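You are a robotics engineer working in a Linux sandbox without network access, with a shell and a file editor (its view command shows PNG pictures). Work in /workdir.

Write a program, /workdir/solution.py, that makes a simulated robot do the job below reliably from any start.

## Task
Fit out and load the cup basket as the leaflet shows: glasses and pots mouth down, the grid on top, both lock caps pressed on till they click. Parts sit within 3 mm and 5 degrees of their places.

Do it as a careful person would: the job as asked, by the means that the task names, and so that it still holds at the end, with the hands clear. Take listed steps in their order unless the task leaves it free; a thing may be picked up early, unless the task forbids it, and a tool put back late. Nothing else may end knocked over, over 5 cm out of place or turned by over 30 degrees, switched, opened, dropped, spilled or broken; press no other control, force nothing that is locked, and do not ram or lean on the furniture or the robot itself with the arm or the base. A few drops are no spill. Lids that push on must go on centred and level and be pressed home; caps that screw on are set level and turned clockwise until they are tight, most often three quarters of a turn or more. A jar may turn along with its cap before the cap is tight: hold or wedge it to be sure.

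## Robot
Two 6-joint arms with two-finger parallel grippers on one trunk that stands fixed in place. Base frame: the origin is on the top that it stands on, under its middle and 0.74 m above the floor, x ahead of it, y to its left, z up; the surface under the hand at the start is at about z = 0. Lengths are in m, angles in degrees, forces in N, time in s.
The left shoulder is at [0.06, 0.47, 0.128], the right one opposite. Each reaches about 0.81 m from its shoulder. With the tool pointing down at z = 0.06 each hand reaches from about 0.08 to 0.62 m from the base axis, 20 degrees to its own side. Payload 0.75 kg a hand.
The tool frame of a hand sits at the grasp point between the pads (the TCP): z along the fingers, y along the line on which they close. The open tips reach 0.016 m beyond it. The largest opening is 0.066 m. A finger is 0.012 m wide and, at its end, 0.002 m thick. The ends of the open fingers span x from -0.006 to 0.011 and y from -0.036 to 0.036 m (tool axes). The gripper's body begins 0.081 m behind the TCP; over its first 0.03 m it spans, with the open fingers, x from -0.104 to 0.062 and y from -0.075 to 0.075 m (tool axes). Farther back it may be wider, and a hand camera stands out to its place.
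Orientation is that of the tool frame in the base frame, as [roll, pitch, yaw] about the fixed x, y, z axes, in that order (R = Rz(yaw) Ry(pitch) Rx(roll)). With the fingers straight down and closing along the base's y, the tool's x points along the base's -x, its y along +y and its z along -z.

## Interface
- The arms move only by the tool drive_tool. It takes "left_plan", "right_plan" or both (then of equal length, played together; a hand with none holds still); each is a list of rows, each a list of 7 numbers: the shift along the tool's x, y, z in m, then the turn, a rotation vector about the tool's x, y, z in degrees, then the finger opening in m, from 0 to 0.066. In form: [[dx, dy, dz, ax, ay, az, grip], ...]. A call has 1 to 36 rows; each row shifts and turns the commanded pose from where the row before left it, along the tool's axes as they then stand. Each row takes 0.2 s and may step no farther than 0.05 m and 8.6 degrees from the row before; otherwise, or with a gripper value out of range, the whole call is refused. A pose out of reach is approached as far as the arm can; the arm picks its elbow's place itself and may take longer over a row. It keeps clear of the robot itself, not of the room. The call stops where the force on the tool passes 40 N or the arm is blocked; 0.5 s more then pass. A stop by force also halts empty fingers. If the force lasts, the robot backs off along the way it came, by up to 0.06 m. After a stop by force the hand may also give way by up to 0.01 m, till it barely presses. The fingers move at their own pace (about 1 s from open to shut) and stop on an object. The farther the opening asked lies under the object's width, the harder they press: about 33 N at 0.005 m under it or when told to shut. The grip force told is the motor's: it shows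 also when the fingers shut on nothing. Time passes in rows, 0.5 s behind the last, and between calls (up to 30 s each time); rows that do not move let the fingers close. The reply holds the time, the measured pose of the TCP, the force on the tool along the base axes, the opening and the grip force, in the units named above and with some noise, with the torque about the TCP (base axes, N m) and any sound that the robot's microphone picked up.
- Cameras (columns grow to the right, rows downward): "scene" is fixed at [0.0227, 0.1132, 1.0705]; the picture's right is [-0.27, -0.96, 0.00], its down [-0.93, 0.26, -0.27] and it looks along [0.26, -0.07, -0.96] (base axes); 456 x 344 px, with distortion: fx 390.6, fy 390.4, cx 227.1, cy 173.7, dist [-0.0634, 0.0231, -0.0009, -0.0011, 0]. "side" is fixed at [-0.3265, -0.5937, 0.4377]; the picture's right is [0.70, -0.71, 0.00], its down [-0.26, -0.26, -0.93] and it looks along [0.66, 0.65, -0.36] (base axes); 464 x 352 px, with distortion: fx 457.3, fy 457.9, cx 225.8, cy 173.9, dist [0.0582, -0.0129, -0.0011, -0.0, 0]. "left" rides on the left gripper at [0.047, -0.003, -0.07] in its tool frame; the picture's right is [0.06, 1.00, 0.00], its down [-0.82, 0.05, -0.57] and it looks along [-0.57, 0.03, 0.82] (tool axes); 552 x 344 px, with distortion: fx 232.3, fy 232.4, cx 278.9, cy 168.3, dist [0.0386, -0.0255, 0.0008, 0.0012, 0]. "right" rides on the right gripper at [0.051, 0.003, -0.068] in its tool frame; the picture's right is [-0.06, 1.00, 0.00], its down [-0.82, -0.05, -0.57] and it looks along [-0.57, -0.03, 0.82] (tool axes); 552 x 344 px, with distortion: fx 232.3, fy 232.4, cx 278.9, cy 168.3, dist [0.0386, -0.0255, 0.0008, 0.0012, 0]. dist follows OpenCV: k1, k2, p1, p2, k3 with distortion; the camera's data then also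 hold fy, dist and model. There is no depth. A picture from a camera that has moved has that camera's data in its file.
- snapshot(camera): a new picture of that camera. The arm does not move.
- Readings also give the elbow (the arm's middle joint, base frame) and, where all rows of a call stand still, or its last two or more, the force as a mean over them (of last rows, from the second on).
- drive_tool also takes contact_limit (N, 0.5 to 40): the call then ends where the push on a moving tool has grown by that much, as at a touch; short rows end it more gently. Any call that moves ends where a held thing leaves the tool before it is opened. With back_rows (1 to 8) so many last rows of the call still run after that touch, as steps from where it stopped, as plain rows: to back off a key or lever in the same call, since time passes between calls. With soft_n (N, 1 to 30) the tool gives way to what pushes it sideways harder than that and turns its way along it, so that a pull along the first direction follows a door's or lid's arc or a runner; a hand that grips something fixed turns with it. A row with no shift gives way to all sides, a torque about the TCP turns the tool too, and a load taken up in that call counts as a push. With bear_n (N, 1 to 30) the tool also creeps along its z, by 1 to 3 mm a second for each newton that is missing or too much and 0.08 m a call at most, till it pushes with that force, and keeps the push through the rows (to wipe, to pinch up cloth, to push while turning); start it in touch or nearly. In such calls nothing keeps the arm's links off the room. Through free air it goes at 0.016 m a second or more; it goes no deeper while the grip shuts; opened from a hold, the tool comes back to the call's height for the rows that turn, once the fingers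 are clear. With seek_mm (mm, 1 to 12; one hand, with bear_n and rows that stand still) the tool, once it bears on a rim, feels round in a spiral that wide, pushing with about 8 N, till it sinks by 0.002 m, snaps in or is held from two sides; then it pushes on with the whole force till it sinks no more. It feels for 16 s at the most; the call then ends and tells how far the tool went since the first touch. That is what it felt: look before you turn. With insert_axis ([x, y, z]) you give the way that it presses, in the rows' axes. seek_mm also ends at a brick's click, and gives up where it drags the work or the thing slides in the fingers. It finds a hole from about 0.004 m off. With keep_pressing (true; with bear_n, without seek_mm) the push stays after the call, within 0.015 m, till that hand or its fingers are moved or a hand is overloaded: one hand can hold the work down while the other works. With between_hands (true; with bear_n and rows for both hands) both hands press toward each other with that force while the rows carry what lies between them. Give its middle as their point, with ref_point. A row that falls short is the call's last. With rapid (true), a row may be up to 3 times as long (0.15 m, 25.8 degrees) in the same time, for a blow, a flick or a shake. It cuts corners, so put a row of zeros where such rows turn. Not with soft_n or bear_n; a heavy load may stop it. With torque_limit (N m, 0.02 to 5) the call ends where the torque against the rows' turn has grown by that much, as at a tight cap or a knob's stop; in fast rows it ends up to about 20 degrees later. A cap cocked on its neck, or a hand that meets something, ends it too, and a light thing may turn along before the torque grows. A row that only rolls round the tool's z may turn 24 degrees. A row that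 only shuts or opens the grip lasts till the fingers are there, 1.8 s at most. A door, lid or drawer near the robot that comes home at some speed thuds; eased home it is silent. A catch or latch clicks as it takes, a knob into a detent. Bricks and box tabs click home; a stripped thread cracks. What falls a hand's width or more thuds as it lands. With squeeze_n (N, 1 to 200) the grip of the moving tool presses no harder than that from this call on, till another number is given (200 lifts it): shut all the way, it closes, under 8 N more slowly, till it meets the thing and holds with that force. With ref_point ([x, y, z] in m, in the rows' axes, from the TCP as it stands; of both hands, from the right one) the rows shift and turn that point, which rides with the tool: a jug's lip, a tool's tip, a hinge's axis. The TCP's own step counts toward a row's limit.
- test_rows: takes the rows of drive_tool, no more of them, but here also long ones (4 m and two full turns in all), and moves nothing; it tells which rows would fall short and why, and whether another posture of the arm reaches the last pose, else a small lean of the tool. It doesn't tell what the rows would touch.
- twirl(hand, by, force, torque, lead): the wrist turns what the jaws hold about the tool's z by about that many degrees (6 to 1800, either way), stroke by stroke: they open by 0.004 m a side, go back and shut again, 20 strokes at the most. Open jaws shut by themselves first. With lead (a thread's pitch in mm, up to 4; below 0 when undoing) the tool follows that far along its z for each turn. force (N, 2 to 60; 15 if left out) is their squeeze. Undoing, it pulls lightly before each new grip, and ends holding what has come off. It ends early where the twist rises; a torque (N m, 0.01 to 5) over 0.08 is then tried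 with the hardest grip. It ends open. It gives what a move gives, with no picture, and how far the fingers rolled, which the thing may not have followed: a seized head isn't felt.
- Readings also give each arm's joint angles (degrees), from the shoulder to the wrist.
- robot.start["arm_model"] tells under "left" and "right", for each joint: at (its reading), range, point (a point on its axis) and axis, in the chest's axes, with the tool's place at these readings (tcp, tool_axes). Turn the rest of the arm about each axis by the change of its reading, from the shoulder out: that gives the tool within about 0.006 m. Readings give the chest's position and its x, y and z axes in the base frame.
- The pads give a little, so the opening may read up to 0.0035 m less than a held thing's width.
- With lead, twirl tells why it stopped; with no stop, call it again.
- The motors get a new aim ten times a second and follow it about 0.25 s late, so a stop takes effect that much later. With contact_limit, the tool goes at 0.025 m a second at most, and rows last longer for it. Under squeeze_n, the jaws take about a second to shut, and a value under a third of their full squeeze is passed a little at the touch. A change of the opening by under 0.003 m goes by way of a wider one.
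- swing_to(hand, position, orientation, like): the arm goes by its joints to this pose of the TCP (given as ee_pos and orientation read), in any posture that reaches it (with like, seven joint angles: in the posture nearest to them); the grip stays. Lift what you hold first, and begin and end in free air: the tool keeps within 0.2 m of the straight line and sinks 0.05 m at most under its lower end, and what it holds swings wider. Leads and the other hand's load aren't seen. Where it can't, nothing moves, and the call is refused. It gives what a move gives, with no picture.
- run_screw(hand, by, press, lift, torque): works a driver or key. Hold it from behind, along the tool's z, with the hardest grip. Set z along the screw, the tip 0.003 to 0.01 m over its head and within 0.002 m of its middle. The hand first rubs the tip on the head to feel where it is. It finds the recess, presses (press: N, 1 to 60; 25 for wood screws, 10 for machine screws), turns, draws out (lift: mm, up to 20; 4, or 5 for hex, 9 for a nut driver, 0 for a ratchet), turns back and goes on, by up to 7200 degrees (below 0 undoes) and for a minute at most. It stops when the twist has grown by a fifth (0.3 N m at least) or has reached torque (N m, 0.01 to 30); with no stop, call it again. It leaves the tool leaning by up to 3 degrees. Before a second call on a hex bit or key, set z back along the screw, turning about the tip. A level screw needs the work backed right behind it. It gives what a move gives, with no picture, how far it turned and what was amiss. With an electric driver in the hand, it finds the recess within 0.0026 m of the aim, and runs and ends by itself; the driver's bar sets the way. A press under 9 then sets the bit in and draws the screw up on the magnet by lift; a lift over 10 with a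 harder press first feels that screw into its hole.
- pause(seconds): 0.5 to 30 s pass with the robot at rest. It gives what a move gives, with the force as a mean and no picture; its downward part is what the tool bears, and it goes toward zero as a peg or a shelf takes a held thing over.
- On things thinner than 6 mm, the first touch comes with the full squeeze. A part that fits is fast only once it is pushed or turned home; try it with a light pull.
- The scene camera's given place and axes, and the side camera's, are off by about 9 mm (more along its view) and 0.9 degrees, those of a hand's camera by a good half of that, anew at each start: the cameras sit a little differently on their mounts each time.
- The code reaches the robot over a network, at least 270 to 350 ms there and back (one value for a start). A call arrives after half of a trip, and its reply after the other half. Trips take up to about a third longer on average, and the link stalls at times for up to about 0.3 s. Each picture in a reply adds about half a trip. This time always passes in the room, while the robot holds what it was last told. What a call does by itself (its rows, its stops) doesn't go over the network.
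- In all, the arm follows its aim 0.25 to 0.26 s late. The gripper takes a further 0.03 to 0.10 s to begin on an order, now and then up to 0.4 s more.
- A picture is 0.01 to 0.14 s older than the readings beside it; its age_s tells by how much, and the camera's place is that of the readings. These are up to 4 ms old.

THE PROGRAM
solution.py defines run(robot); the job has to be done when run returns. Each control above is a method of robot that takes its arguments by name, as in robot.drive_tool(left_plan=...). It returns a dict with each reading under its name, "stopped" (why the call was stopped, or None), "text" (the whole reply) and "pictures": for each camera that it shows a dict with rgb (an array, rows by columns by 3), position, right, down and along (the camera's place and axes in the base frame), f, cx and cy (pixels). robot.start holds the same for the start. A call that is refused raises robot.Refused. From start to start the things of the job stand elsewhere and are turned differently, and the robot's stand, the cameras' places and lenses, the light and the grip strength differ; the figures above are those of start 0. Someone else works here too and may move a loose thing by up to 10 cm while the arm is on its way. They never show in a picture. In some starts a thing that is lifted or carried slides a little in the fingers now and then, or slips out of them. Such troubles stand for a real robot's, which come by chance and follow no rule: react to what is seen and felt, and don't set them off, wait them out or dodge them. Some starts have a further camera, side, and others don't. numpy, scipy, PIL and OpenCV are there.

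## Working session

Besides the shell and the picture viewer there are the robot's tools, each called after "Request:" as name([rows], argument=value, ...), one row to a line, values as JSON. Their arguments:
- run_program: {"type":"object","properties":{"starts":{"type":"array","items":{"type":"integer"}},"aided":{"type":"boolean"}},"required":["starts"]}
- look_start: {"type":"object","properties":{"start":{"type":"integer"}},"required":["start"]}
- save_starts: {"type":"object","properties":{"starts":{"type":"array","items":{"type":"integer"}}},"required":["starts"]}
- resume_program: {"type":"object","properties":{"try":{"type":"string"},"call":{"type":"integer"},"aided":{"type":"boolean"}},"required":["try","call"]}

Start 0 reads:
time: 0.0
left_ee_pos: [0.3355, 0.1078, 0.2246]
left_orientation: [179.3, -0.5, 179.8]
left_force: [-1.0, 0.0, 0.3]
left_moment: [-0.04, 0.04, 0.0]
left_grip_width: 0.066
left_grip_force: 0.0
left_joint angles: [52.7, 20.4, 0.0, 62.7, 0.0, 97.8, 52.5]
left_elbow: [0.157, 0.342, 0.388]
right_ee_pos: [0.3758, -0.279, 0.2259]
right_orientation: [-179.5, -0.5, -179.7]
right_force: [-0.7, 0.6, 0.0]
right_moment: [-0.02, 0.0, 0.0]
right_grip_width: 0.066
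right_grip_force: 0.1
right_joint angles: [31.2, 2.3, 0.0, 87.7, -0.1, 90.8, 30.9]
right_elbow: [0.121, -0.4328, 0.425]
chest position: [0.0002, 0.0001, 0.1279]
chest axes: [[1.0, 0.0004, 0.0], [-0.0004, 1.0, 0.0], [0.0, 0.0, 1.0]]
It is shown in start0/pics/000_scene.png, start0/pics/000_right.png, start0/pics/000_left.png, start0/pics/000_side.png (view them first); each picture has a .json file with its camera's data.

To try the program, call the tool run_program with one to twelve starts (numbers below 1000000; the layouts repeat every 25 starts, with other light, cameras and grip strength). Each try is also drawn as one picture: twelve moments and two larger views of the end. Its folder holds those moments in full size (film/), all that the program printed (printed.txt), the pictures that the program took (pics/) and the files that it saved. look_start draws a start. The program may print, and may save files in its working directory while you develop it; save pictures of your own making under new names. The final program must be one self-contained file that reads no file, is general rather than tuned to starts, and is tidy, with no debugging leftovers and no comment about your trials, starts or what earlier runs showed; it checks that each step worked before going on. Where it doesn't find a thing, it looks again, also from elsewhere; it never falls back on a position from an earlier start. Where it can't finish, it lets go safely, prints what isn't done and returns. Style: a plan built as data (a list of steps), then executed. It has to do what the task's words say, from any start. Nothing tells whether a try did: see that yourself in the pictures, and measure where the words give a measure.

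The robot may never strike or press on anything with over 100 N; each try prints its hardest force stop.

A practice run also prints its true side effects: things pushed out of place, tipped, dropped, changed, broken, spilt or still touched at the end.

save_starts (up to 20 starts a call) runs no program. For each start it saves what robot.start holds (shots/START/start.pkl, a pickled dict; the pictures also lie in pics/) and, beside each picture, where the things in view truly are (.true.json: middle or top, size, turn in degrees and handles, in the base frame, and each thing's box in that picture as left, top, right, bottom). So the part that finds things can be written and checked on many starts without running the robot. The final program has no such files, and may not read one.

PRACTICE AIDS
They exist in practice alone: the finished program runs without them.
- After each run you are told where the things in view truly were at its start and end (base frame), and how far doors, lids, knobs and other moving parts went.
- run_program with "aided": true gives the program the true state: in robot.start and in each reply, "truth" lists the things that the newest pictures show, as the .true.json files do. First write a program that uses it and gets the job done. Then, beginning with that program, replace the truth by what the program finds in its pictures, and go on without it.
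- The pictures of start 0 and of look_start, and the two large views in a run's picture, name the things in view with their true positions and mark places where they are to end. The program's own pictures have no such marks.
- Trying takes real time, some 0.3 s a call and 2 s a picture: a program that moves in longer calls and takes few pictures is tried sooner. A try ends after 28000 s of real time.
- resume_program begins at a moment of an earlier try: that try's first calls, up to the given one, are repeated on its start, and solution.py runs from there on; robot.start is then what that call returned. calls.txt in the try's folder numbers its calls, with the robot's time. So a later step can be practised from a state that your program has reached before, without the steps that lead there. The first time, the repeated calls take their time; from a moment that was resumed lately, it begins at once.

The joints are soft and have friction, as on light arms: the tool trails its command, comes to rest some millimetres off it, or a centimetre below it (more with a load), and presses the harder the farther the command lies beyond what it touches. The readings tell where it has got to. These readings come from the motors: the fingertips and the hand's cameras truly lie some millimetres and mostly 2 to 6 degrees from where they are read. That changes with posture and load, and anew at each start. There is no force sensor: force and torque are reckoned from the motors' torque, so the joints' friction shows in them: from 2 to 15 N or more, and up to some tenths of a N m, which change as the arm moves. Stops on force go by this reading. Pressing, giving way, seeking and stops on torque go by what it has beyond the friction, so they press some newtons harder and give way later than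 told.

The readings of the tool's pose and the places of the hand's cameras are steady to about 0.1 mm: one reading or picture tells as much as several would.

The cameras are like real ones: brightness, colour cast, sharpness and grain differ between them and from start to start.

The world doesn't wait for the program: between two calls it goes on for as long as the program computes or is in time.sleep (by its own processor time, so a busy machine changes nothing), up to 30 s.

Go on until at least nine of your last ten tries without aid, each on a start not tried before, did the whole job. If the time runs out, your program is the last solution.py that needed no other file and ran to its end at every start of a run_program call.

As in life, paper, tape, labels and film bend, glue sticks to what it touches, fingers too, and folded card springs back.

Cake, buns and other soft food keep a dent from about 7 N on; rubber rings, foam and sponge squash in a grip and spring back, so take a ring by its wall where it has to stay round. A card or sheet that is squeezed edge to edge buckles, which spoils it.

```bash
cd /workdir; ls -laR . | head -60; cat start0/pics/*.json; nproc; free -g; python3 -c "import cv2, scipy, numpy; print(cv2.__version__, scipy.__version__, numpy.__version__)"
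```

```text
.:
total 16
drwxr-xr-x  4 agent agent 4096 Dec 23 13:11 .
drwxr-xr-x 22 root  root  4096 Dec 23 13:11 ..
drwxr-xr-x  2 agent agent 4096 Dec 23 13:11 pics
drwxr-xr-x  3 agent agent 4096 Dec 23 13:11 start0

./pics:
total 8
drwxr-xr-x 2 agent agent 4096 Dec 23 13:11 .
drwxr-xr-x 4 agent agent 4096 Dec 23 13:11 ..

./start0:
total 12
drwxr-xr-x 3 agent agent 4096 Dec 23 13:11 .
drwxr-xr-x 4 agent agent 4096 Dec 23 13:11 ..
drwxr-xr-x 2 agent agent 4096 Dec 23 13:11 pics

./start0/pics:
total 1024
drwxr-xr-x 2 agent agent   4096 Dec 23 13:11 .
drwxr-xr-x 3 agent agent   4096 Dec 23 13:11 ..
-rw-r--r-- 1 agent agent    276 Jan  1  1970 000_left.json
-rw-r--r-- 1 agent agent 264430 Jan  1  1970 000_left.png
-rw-r--r-- 1 agent agent    277 Jan  1  1970 000_right.json
-rw-r--r-- 1 agent agent 272619 Jan  1  1970 000_right.png
-rw-r--r-- 1 agent agent    277 Jan  1  1970 000_scene.json
-rw-r--r-- 1 agent agent 240215 Jan  1  1970 000_scene.png
-rw-r--r-- 1 agent agent    276 Jan  1  1970 000_side.json
-rw-r--r-- 1 agent agent 238896 Jan  1  1970 000_side.png
{"position": [0.2889, 0.1044, 0.2953], "right": [-0.0551, 0.9984, 0.0124], "down": [0.8231, 0.0384, 0.5666], "along": [0.5653, 0.0415, -0.8239], "f": 232.3, "cx": 278.9, "cy": 168.3, "fy": 232.4, "dist": [0.0386, -0.0255, 0.0008, 0.0012, 0], "model": "radial", "age_s": 0.023}{"position": [0.326, -0.276, 0.2947], "right": [0.0557, 0.9984, -0.0097], "down": [0.8228, -0.0404, 0.5669], "along": [0.5656, -0.0395, -0.8237], "f": 232.3, "cx": 278.9, "cy": 168.3, "fy": 232.4, "dist": [0.0386, -0.0255, 0.0008, 0.0012, 0], "model": "radial", "age_s": 0.021}{"position": [0.0227, 0.1132, 1.0705], "right": [-0.2706, -0.9627, 0.0], "down": [-0.928, 0.2608, -0.2661], "along": [0.2562, -0.072, -0.9639], "f": 390.6, "cx": 227.1,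 "cy": 173.7, "fy": 390.4, "dist": [-0.0634, 0.0231, -0.0009, -0.0011, 0], "model": "radial", "age_s": 0.058}{"position": [-0.3265, -0.5937, 0.4377], "right": [0.7002, -0.714, 0.0], "down": [-0.2605, -0.2554, -0.9311], "along": [0.6648, 0.6519, -0.3648], "f": 457.3, "cx": 225.8, "cy": 173.9, "fy": 457.9, "dist": [0.0582, -0.0129, -0.0011, -0.0, 0], "model": "radial", "age_s": 0.081}2
               total        used        free      shared  buff/cache   available
Mem:               3           0           3           0           0           3
Swap:              0           0           0
4.12.0 1.16.1 2.3.5
```

View /workdir/start0/pics/000_scene.png

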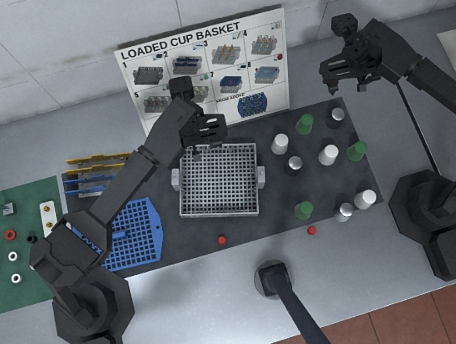

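View /workdir/start0/pics/000_right.png

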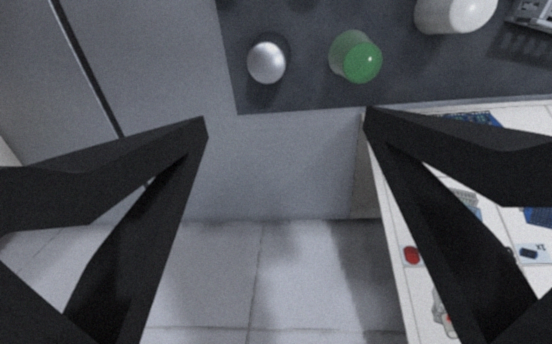

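View /workdir/start0/pics/000_left.png

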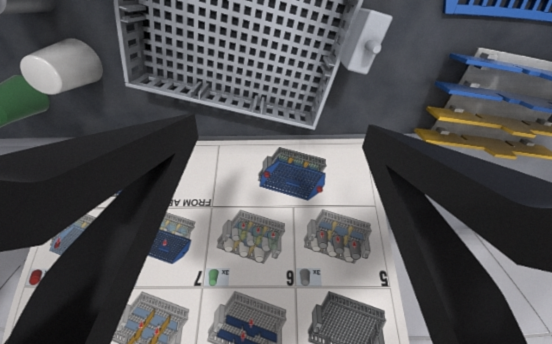

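View /workdir/start0/pics/000_side.png

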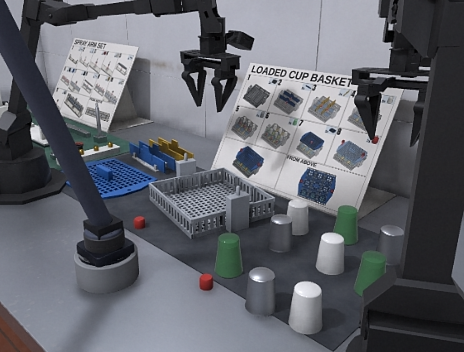

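Request:
look_start(start=0)

```text
time: 0.0
left_ee_pos: [0.3355, 0.1078, 0.2246]
left_orientation: [179.3, -0.5, 179.8]
left_force: [-1.0, 0.0, 0.3]
left_moment: [-0.04, 0.04, 0.0]
left_grip_width: 0.066
left_grip_force: 0.0
left_joint angles: [52.7, 20.4, 0.0, 62.7, 0.0, 97.8, 52.5]
left_elbow: [0.157, 0.342, 0.388]
right_ee_pos: [0.3758, -0.279, 0.2259]
right_orientation: [-179.5, -0.5, -179.7]
right_force: [-0.7, 0.6, 0.0]
right_moment: [-0.02, 0.0, 0.0]
right_grip_width: 0.066
right_grip_force: 0.1
right_joint angles: [31.2, 2.3, 0.0, 87.7, -0.1, 90.8, 30.9]
right_elbow: [0.121, -0.4328, 0.425]
chest position: [0.0002, 0.0001, 0.1279]
chest axes: [[1.0, 0.0004, 0.0], [-0.0004, 1.0, 0.0], [0.0, 0.0, 1.0]]
pictures: runs/001_start0/pics/000_scene.png, runs/001_start0/pics/000_right.png, runs/001_start0/pics/000_left.png, runs/001_start0/pics/000_side.png
```

Request:
save_starts(starts=[0,1,2,3,4,5,6,7,8,9,10,11,12,13,14,15,16,17,18,19])

```text
shots/0: start.pkl, 
shots/1: start.pkl, 
shots/2: start.pkl, 
shots/3: start.pkl, 
shots/4: start.pkl, 
shots/5: start.pkl, 
shots/6: start.pkl, 
shots/7: start.pkl, 
shots/8: start.pkl, 
shots/9: start.pkl, 
shots/10: start.pkl, pics/000_scene.true.json, pics/000_right.true.json, pics/000_left.true.json, pics/000_side.true.json
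shots/11: start.pkl, 
shots/12: start.pkl, 
shots/13: start.pkl, 
shots/14: start.pkl, 
shots/15: start.pkl, 
shots/16: start.pkl, 
shots/17: start.pkl, 
shots/18: start.pkl, 
shots/19: start.pkl, 
```

```bash
cd /workdir; ls -R shots/0 shots/10 shots/1 runs; cat shots/10/pics/000_scene.true.json; echo; python3 -c "
import pickle
d=pickle.load(open('shots/0/start.pkl','rb'))
for k,v in d.items():
    if k=='pictures':
        for c,p in v.items(): print(c,{kk:(vv if kk!='rgb' else vv.shape) for kk,vv in p.items()})
    else: print(k,repr(v))
"
```

```text
runs:
001_start0

runs/001_start0:
pics

runs/001_start0/pics:
000_left.json
000_left.png
000_right.json
000_right.png
000_scene.json
000_scene.png
000_side.json
000_side.png

shots/0:
pics
start.pkl

shots/0/pics:
000_left.json
000_left.png
000_right.json
000_right.png
000_scene.json
000_scene.png
000_side.json
000_side.png

shots/1:
pics
start.pkl

shots/1/pics:
000_left.json
000_left.png
000_right.json
000_right.png
000_scene.json
000_scene.png
000_side.json
000_side.png

shots/10:
pics
start.pkl

shots/10/pics:
000_left.json
000_left.png
000_left.true.json
000_right.json
000_right.png
000_right.true.json
000_scene.json
000_scene.png
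000_scene.true.json
000_side.json
000_side.png
000_side.true.json
{"time_s": 0.0, "things": [{"name": "cup basket", "centre": [0.384, 0.018, 0.048], "size": [0.244, 0.196, 0.092], "yaw": 93.0, "tilt": 0, "foot_top_z": [0.002, 0.094], "box": [174, 142, 247, 220]}, {"name": "long divider", "centre": [0.462, 0.312, 0.03], "size": [0.198, 0.004, 0.046], "yaw": -105.0, "tilt": 0, "foot_top_z": [0.007, 0.053], "box": [197, 245, 205, 309]}, {"name": "cross divider", "centre": [0.52, 0.296, 0.03], "size": [0.186, 0.004, 0.046], "yaw": -105.0, "tilt": 0, "foot_top_z": [0.007, 0.053], "box": [178, 245, 187, 305]}, {"name": "long divider", "centre": [0.491, 0.304, 0.03], "size": [0.198, 0.004, 0.046], "yaw": -105.0, "tilt": 0, "foot_top_z": [0.007, 0.053], "box": [187, 244, 196, 308]}, {"name": "cross divider", "centre": [0.549, 0.288, 0.03], "size": [0.186, 0.004, 0.046], "yaw": -105.0, "tilt": 0, "foot_top_z": [0.007, 0.053], "box": [168, 244, 178, 304]}, {"name": "shot glass", "centre": [0.229, -0.075, 0.033], "size": [0.048, 0.046, 0.062], "yaw": 57.0, "tilt": 180, "foot_top_z": [0.002, 0.064], "box": [244, 139, 258, 156]}, {"name": "shot glass", "centre": [0.38, -0.351, 0.033], "size": [0.048, 0.046, 0.062], "yaw": 88.0, "tilt": 180, "foot_top_z": [0.002, 0.064], "box": [187, 69, 201, 89]}, {"name": "shot glass", "centre": [0.478, -0.257, 0.033], "size": [0.048, 0.046, 0.062], "yaw": 90.0, "tilt": 180, "foot_top_z": [0.002, 0.064], "box": [163, 99, 178, 118]}, {"name": "sauce pot", "centre": [0.244, -0.225, 0.03], "size": [0.048, 0.046, 0.056], "yaw": 68.0, "tilt": 180, "foot_top_z": [0.002, 0.058], "box": [231, 98, 245, 115]}, {"name": "sauce pot", "centre": [0.395, -0.191, 0.03], "size": [0.048, 0.046, 0.056], "yaw": 85.0, "tilt": 180, "foot_top_z": [0.002, 0.058], "box": [190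, 114, 205, 132]}, {"name": "sauce pot", "centre": [0.488, -0.343, 0.03], "size": [0.048, 0.046, 0.056], "yaw": 57.0, "tilt": 180, "foot_top_z": [0.002, 0.058], "box": [156, 77, 171, 95]}, {"name": "cream pot", "centre": [0.266, -0.368, 0.031], "size": [0.048, 0.046, 0.058], "yaw": 63.0, "tilt": 180, "foot_top_z": [0.002, 0.06], "box": [219, 64, 232, 79]}, {"name": "cream pot", "centre": [0.367, -0.271, 0.031], "size": [0.048, 0.046, 0.058], "yaw": 99.0, "tilt": 180, "foot_top_z": [0.002, 0.06], "box": [194, 91, 208, 109]}, {"name": "cream pot", "centre": [0.468, -0.164, 0.031], "size": [0.048, 0.046, 0.058], "yaw": 116.0, "tilt": 180, "foot_top_z": [0.002, 0.06], "box": [170, 125, 184, 143]}, {"name": "cover grid", "centre": [0.257, 0.328, 0.017], "size": [0.248, 0.176, 0.03], "yaw": -3.0, "tilt": 0, "foot_top_z": [0.002, 0.032], "box": [226, 241, 305, 302]}, {"name": "lock cap", "centre": [0.232, -0.294, 0.011], "size": [0.022, 0.022, 0.018], "yaw": -75.0, "tilt": 0, "foot_top_z": [0.002, 0.02], "box": [235, 85, 241, 93]}]}
stopped None
text 'time: 0.0\nleft_ee_pos: [0.3355, 0.1078, 0.2246]\nleft_orientation: [179.3, -0.5, 179.8]\nleft_force: [-1.0, 0.0, 0.3]\nleft_moment: [-0.04, 0.04, 0.0]\nleft_grip_width: 0.066\nleft_grip_force: 0.0\nleft_joint angles: [52.7, 20.4, 0.0, 62.7, 0.0, 97.8, 52.5]\nleft_elbow: [0.157, 0.342, 0.388]\nright_ee_pos: [0.3758, -0.279, 0.2259]\nright_orientation: [-179.5, -0.5, -179.7]\nright_force: [-0.7, 0.6, 0.0]\nright_moment: [-0.02, 0.0, 0.0]\nright_grip_width: 0.066\nright_grip_force: 0.1\nright_joint angles: [31.2, 2.3, 0.0, 87.7, -0.1, 90.8, 30.9]\nright_elbow: [0.121, -0.4328, 0.425]\nchest position: [0.0002, 0.0001, 0.1279]\nchest axes: [[1.0, 0.0004, 0.0], [-0.0004, 1.0, 0.0], [0.0, 0.0, 1.0]]'
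time 0.0
left_ee_pos [0.3355, 0.1078, 0.2246]
left_orientation [179.3, -0.5, 179.8]
left_force [-1.0, 0.0, 0.3]
left_moment [-0.04, 0.04, 0.0]
left_grip_width 0.066
left_grip_force 0.0
left_joint angles [52.7, 20.4, 0.0, 62.7, 0.0, 97.8, 52.5]
left_elbow [0.157, 0.342, 0.388]
right_ee_pos [0.3758, -0.279, 0.2259]
right_orientation [-179.5, -0.5, -179.7]
right_force [-0.7, 0.6, 0.0]
right_moment [-0.02, 0.0, 0.0]
right_grip_width 0.066
right_grip_force 0.1
right_joint angles [31.2, 2.3, 0.0, 87.7, -0.1, 90.8, 30.9]
right_elbow [0.121, -0.4328, 0.425]
chest position [0.0002, 0.0001, 0.1279]
chest axes [[1.0, 0.0004, 0.0], [-0.0004, 1.0, 0.0], [0.0, 0.0, 1.0]]
scene {'position': array([0.0227, 0.1132, 1.0705]), 'right': array([-0.2706, -0.9627,  0.    ]), 'down': array([-0.928 ,  0.2608, -0.2661]), 'along': array([ 0.2562, -0.072 , -0.9639]), 'f': 390.6, 'cx': 227.1, 'cy': 173.7, 'fy': 390.4, 'dist': array([-0.0634,  0.0231, -0.0009, -0.0011,  0.    ]), 'model': 'radial', 'age_s': 0.058, 'rgb': (344, 456, 3)}
right {'position': array([ 0.326 , -0.276 ,  0.2947]), 'right': array([ 0.0557,  0.9984, -0.0097]), 'down': array([ 0.8228, -0.0404,  0.5669]), 'along': array([ 0.5656, -0.0395, -0.8237]), 'f': 232.3, 'cx': 278.9, 'cy': 168.3, 'fy': 232.4, 'dist': array([ 0.0386, -0.0255,  0.0008,  0.0012,  0.    ]), 'model': 'radial', 'age_s': 0.021, 'rgb': (344, 552, 3)}
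left {'position': array([0.2889, 0.1044, 0.2953]), 'right': array([-0.0551,  0.9984,  0.0124]), 'down': array([0.8231, 0.0384, 0.5666]), 'along': array([ 0.5653,  0.0415, -0.8239]), 'f': 232.3, 'cx': 278.9, 'cy': 168.3, 'fy': 232.4, 'dist': array([ 0.0386, -0.0255,  0.0008,  0.0012,  0.    ]), 'model': 'radial', 'age_s': 0.023, 'rgb': (344, 552, 3)}
side {'position': array([-0.3265, -0.5937,  0.4377]), 'right': array([ 0.7002, -0.714 ,  0.    ]), 'down': array([-0.2605, -0.2554, -0.9311]), 'along': array([ 0.6648,  0.6519, -0.3648]), 'f': 457.3, 'cx': 225.8, 'cy': 173.9, 'fy': 457.9, 'dist': array([ 0.0582, -0.0129, -0.0011, -0.    ,  0.    ]), 'model': 'radial', 'age_s': 0.081, 'rgb': (352, 464, 3)}
arm_model {'left': {'at': [52.74, 20.41, 0.0, 62.71, 0.04, 97.79, 52.45], 'range': [[-175.0, 175.0], [-104.0, 70.0], [0.0, 0.0], [2.0, 178.0], [-175.0, 175.0], [-105.0, 126.0], [-175.0, 175.0]], 'point': [[0.06, 0.47, -0.048], [0.06, 0.47, 0.0], [0.06, 0.47, 0.0], [0.1571, 0.3423, 0.2604], [0.2773, 0.1842, 0.2844], [0.3374, 0.1052, 0.2963], [0.3364, 0.1065, 0.1916]], 'axis': [[0.0, 0.0, -1.0], [0.7959, 0.6054, 0.0], [0.0, 0.0, 0.0], [0.7959, 0.6054, 0.0], [-0.601, 0.7902, -0.1196], [0.796, 0.6053, -0.0006], [0.0102, -0.0124, 0.9999]], 'slides': [False, False, False, False, False, False, False], 'tcp': [0.3355, 0.1077, 0.0966], 'tool_axes': [[-0.9999, 0.0044, 0.0095], [0.0045, 0.9999, 0.0124], [-0.0094, 0.0124, -0.9999]]}, 'right': {'at': [31.21, 2.28, 0.0, 87.69, -0.11, 90.76, 30.92], 'range': [[-175.0, 175.0], [-104.0, 70.0], [0.0, 0.0], [2.0, 178.0], [-175.0, 175.0], [-105.0, 126.0], [-175.0, 175.0]], 'point': [[0.06, -0.47, -0.048], [0.06, -0.47, 0.0], [0.06, -0.47, 0.0], [0.1211, -0.433, 0.2974], [0.2922, -0.3293, 0.2975], [0.3777, -0.2775, 0.2976], [0.3767, -0.2784, 0.1929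]], 'axis': [[0.0, 0.0, 1.0], [-0.5181, 0.8553, 0.0], [0.0, 0.0, 0.0], [-0.5181, 0.8553, 0.0], [0.8553, 0.5181, 0.0005], [-0.5181, 0.8553, -0.0019], [-0.0099, -0.0082, -0.9999]], 'slides': [False, False, False, False, False, False, False], 'tcp': [0.3758, -0.2792, 0.0979], 'tool_axes': [[-1.0, -0.0042, 0.0091], [-0.0043, 1.0, -0.0082], [-0.0091, -0.0082, -0.9999]]}}
```

View /workdir/runs/001_start0/pics/000_scene.png

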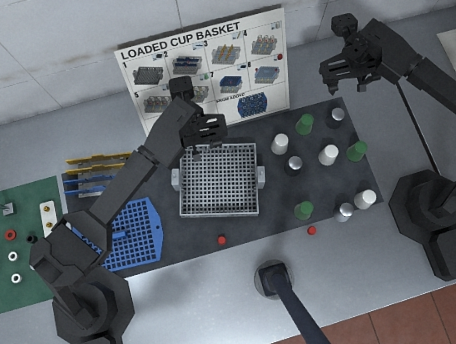

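```bash
cd /workdir; mkdir -p v; python3 -c "
import pickle,cv2,numpy as np
for grp,name in ((range(0,9),'a'),(range(9,20),'b')):
  ims=[]
  for s in grp:
    d=pickle.load(open(f'shots/{s}/start.pkl','rb'))
    p=d['pictures']
    print(s,{c:(p[c]['rgb'].shape[:2],p[c]['f']) for c in p}, p['scene']['position'],p['scene']['along'],d['left_ee_pos'],d['right_ee_pos'],d['chest position'],d['arm_model']['left']['point'][0],d['arm_model']['right']['point'][0])
    im=np.zeros((480,640,3),np.uint8); a=p['scene']['rgb']; k=min(640/a.shape[1],480/a.shape[0]); a=cv2.resize(a,None,fx=k,fy=k,interpolation=cv2.INTER_CUBIC); im[:a.shape[0],:a.shape[1]]=a[:480,:640]
    cv2.putText(im,str(s),(5,25),0,1,(255,255,0),2)
    ims.append(im)
  while len(ims)%3: ims.append(np.zeros_like(ims[0]))
  cv2.imwrite(f'v/m{name}.png',np.vstack([np.hstack(ims[i:i+3]) for i in range(0,len(ims),3)])[:,:,::-1])
"; find shots -name '*.true.json'
```

```text
0 {'scene': ((344, 456), 390.6), 'right': ((344, 552), 232.3), 'left': ((344, 552), 232.3), 'side': ((352, 464), 457.3)} [0.0227 0.1132 1.0705] [ 0.2562 -0.072  -0.9639] [0.3355, 0.1078, 0.2246] [0.3758, -0.279, 0.2259] [0.0002, 0.0001, 0.1279] [0.06, 0.47, -0.048] [0.06, -0.47, -0.048]
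1 {'scene': ((344, 456), 435.6), 'right': ((344, 552), 232.3), 'left': ((344, 552), 232.3), 'side': ((352, 464), 465.3)} [0.3622 0.0925 1.4882] [-0.0211 -0.0668 -0.9975] [0.3464, 0.0635, 0.2234] [0.3116, -0.2783, 0.2994] [0.0, -0.0, 0.128] [0.06, 0.47, -0.048] [0.06, -0.47, -0.048]
2 {'scene': ((344, 456), 381.6), 'right': ((344, 552), 232.3), 'left': ((344, 552), 232.3), 'side': ((352, 464), 478.3)} [-0.0161  0.2816  1.1118] [ 0.3013 -0.2662 -0.9156] [0.3933, 0.6125, 0.2132] [0.3233, -0.265, 0.294] [-0.0001, -0.0001, 0.1281] [0.06, 0.47, -0.048] [0.06, -0.47, -0.048]
3 {'scene': ((344, 456), 421.7), 'right': ((344, 552), 232.3), 'left': ((344, 552), 232.3), 'side': ((352, 464), 425.5)} [-0.0478  0.1593  1.031 ] [ 0.3856 -0.0866 -0.9186] [0.2702, 0.1019, 0.2807] [0.3148, -0.1577, 0.2783] [0.0002, 0.0001, 0.1282] [0.06, 0.47, -0.048] [0.06, -0.47, -0.048]
4 {'scene': ((344, 456), 388.1), 'right': ((344, 552), 232.3), 'left': ((344, 552), 232.3), 'side': ((352, 464), 442.6)} [0.0351 0.2775 1.031 ] [ 0.2981 -0.1954 -0.9343] [0.3257, 0.1347, 0.2251] [0.3101, -0.1685, 0.2642] [0.0, 0.0002, 0.1279] [0.06, 0.47, -0.048] [0.06, -0.47, -0.048]
5 {'scene': ((344, 456), 418.6), 'right': ((344, 552), 232.3), 'left': ((344, 552), 232.3), 'side': ((352, 464), 431.5)} [0.024  0.0704 1.0751] [ 0.249  -0.0494 -0.9672] [0.3406, 0.0906, 0.2234] [0.4407, -0.3801, 0.2242] [-0.0001, -0.0001, 0.128] [0.06, 0.47, -0.048] [0.06, -0.47, -0.048]
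6 {'scene': ((344, 456), 358.4), 'right': ((344, 552), 232.3), 'left': ((344, 552), 232.3), 'side': ((352, 464), 426.8)} [0.0215 0.1726 1.0571] [ 0.24   -0.139  -0.9608] [0.3367, 0.1022, 0.2464] [0.2923, -0.1995, 0.2942] [0.0001, 0.0001, 0.128] [0.06, 0.47, -0.048] [0.06, -0.47, -0.048]
7 {'scene': ((344, 456), 366.8), 'right': ((344, 552), 232.3), 'left': ((344, 552), 232.3), 'side': ((352, 464), 478.3)} [ 0.0489 -0.2273  1.1006] [ 0.2438  0.1976 -0.9495] [0.289, 0.0015, 0.2252] [0.3843, -0.3088, 0.2247] [0.0, 0.0001, 0.128] [0.06, 0.47, -0.048] [0.06, -0.47, -0.048]
8 {'scene': ((344, 456), 416.1), 'right': ((344, 552), 232.3), 'left': ((344, 552), 232.3), 'side': ((352, 464), 478.3)} [0.1027 0.1081 1.0648] [ 0.2528 -0.0581 -0.9658] [0.338, 0.0985, 0.2242] [0.2965, -0.192, 0.2806] [-0.0001, -0.0, 0.128] [0.06, 0.47, -0.048] [0.06, -0.47, -0.048]
9 {'scene': ((344, 456), 305.0), 'right': ((344, 552), 232.3), 'left': ((344, 552), 232.3), 'side': ((352, 464), 478.3)} [0.4484 0.2302 1.0532] [-0.1403 -0.1689 -0.9756] [0.3146, 0.1613, 0.2662] [0.3236, -0.1383, 0.2235] [-0.0, 0.0001, 0.128] [0.06, 0.47, -0.048] [0.06, -0.47, -0.048]
10 {'scene': ((344, 456), 435.6), 'right': ((344, 552), 232.3), 'left': ((344, 552), 232.3), 'side': ((352, 464), 478.3)} [0.3989 0.3155 1.4324] [-0.0365 -0.2048 -0.9781] [0.3508, 0.0363, 0.2236] [0.3016, -0.2895, 0.2995] [-0.0001, -0.0003, 0.1281] [0.06, 0.47, -0.048] [0.06, -0.47, -0.048]
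11 {'scene': ((344, 456), 370.0), 'right': ((344, 552), 232.3), 'left': ((344, 552), 232.3), 'side': ((352, 464), 409.1)} [0.4134 0.1562 1.2323] [-0.085  -0.1349 -0.9872] [0.3905, 0.6195, 0.2123] [0.3505, -0.3152, 0.2798] [-0.0001, 0.0001, 0.128] [0.06, 0.47, -0.048] [0.06, -0.47, -0.048]
12 {'scene': ((344, 456), 381.7), 'right': ((344, 552), 232.3), 'left': ((344, 552), 232.3), 'side': ((352, 464), 478.3)} [-0.0243 -0.1888  1.0586] [ 0.3476  0.1564 -0.9245] [0.2884, 0.0184, 0.223] [0.3766, -0.4072, 0.2742] [0.0001, -0.0002, 0.1281] [0.06, 0.47, -0.048] [0.06, -0.47, -0.048]
13 {'scene': ((344, 456), 337.0), 'right': ((344, 552), 232.3), 'left': ((344, 552), 232.3), 'side': ((352, 464), 478.3)} [0.4925 0.1581 1.091 ] [-0.1552 -0.119  -0.9807] [0.3482, 0.0542, 0.2236] [0.2891, -0.2035, 0.3063] [-0.0001, -0.0001, 0.128] [0.06, 0.47, -0.048] [0.06, -0.47, -0.048]
14 {'scene': ((344, 456), 435.6), 'right': ((344, 552), 232.3), 'left': ((344, 552), 232.3), 'side': ((352, 464), 478.3)} [-0.0808  0.1597  1.3998] [ 0.2686 -0.0844 -0.9595] [0.3437, 0.0773, 0.2229] [0.3408, -0.2412, 0.2447] [0.0002, -0.0001, 0.1281] [0.06, 0.47, -0.048] [0.06, -0.47, -0.048]
15 {'scene': ((344, 456), 363.0), 'right': ((344, 552), 232.3), 'left': ((344, 552), 232.3), 'side': ((352, 464), 478.3)} [-0.0229  0.1137  1.0753] [ 0.2509 -0.0843 -0.9643] [0.2871, 0.0238, 0.2238] [0.3372, -0.2461, 0.2549] [-0.0, -0.0, 0.1279] [0.06, 0.47, -0.048] [0.06, -0.47, -0.048]
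16 {'scene': ((344, 456), 368.1), 'right': ((344, 552), 232.3), 'left': ((344, 552), 232.3), 'side': ((352, 464), 470.0)} [0.0162 0.1783 1.0493] [ 0.2774 -0.1212 -0.9531] [0.3458, 0.0667, 0.2241] [0.3488, -0.2288, 0.2258] [-0.0, 0.0, 0.1279] [0.06, 0.47, -0.048] [0.06, -0.47, -0.048]
17 {'scene': ((344, 456), 435.6), 'right': ((344, 552), 232.3), 'left': ((344, 552), 232.3), 'side': ((352, 464), 465.2)} [-0.0566  0.3363  1.332 ] [ 0.2928 -0.1961 -0.9358] [0.3316, 0.1203, 0.2577] [0.3193, -0.1499, 0.2239] [-0.0, 0.0001, 0.128] [0.06, 0.47, -0.048] [0.06, -0.47, -0.048]
18 {'scene': ((344, 456), 435.6), 'right': ((344, 552), 232.3), 'left': ((344, 552), 232.3), 'side': ((352, 464), 478.3)} [0.0622 0.0803 1.4153] [ 0.1461 -0.0581 -0.9876] [0.35, 0.0444, 0.2226] [0.3447, -0.2349, 0.2242] [0.0001, 0.0, 0.1281] [0.06, 0.47, -0.048] [0.06, -0.47, -0.048]
19 {'scene': ((344, 456), 435.6), 'right': ((344, 552), 232.3), 'left': ((344, 552), 232.3), 'side': ((352, 464), 478.3)} [-0.1144  0.1505  1.3601] [ 0.3405 -0.1113 -0.9336] [0.3515, 0.0341, 0.2228] [0.2921, -0.1993, 0.3002] [-0.0, 0.0001, 0.128] [0.06, 0.47, -0.048] [0.06, -0.47, -0.048]
shots/10/pics/000_side.true.json
shots/10/pics/000_scene.true.json
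shots/10/pics/000_right.true.json
shots/10/pics/000_left.true.json
```

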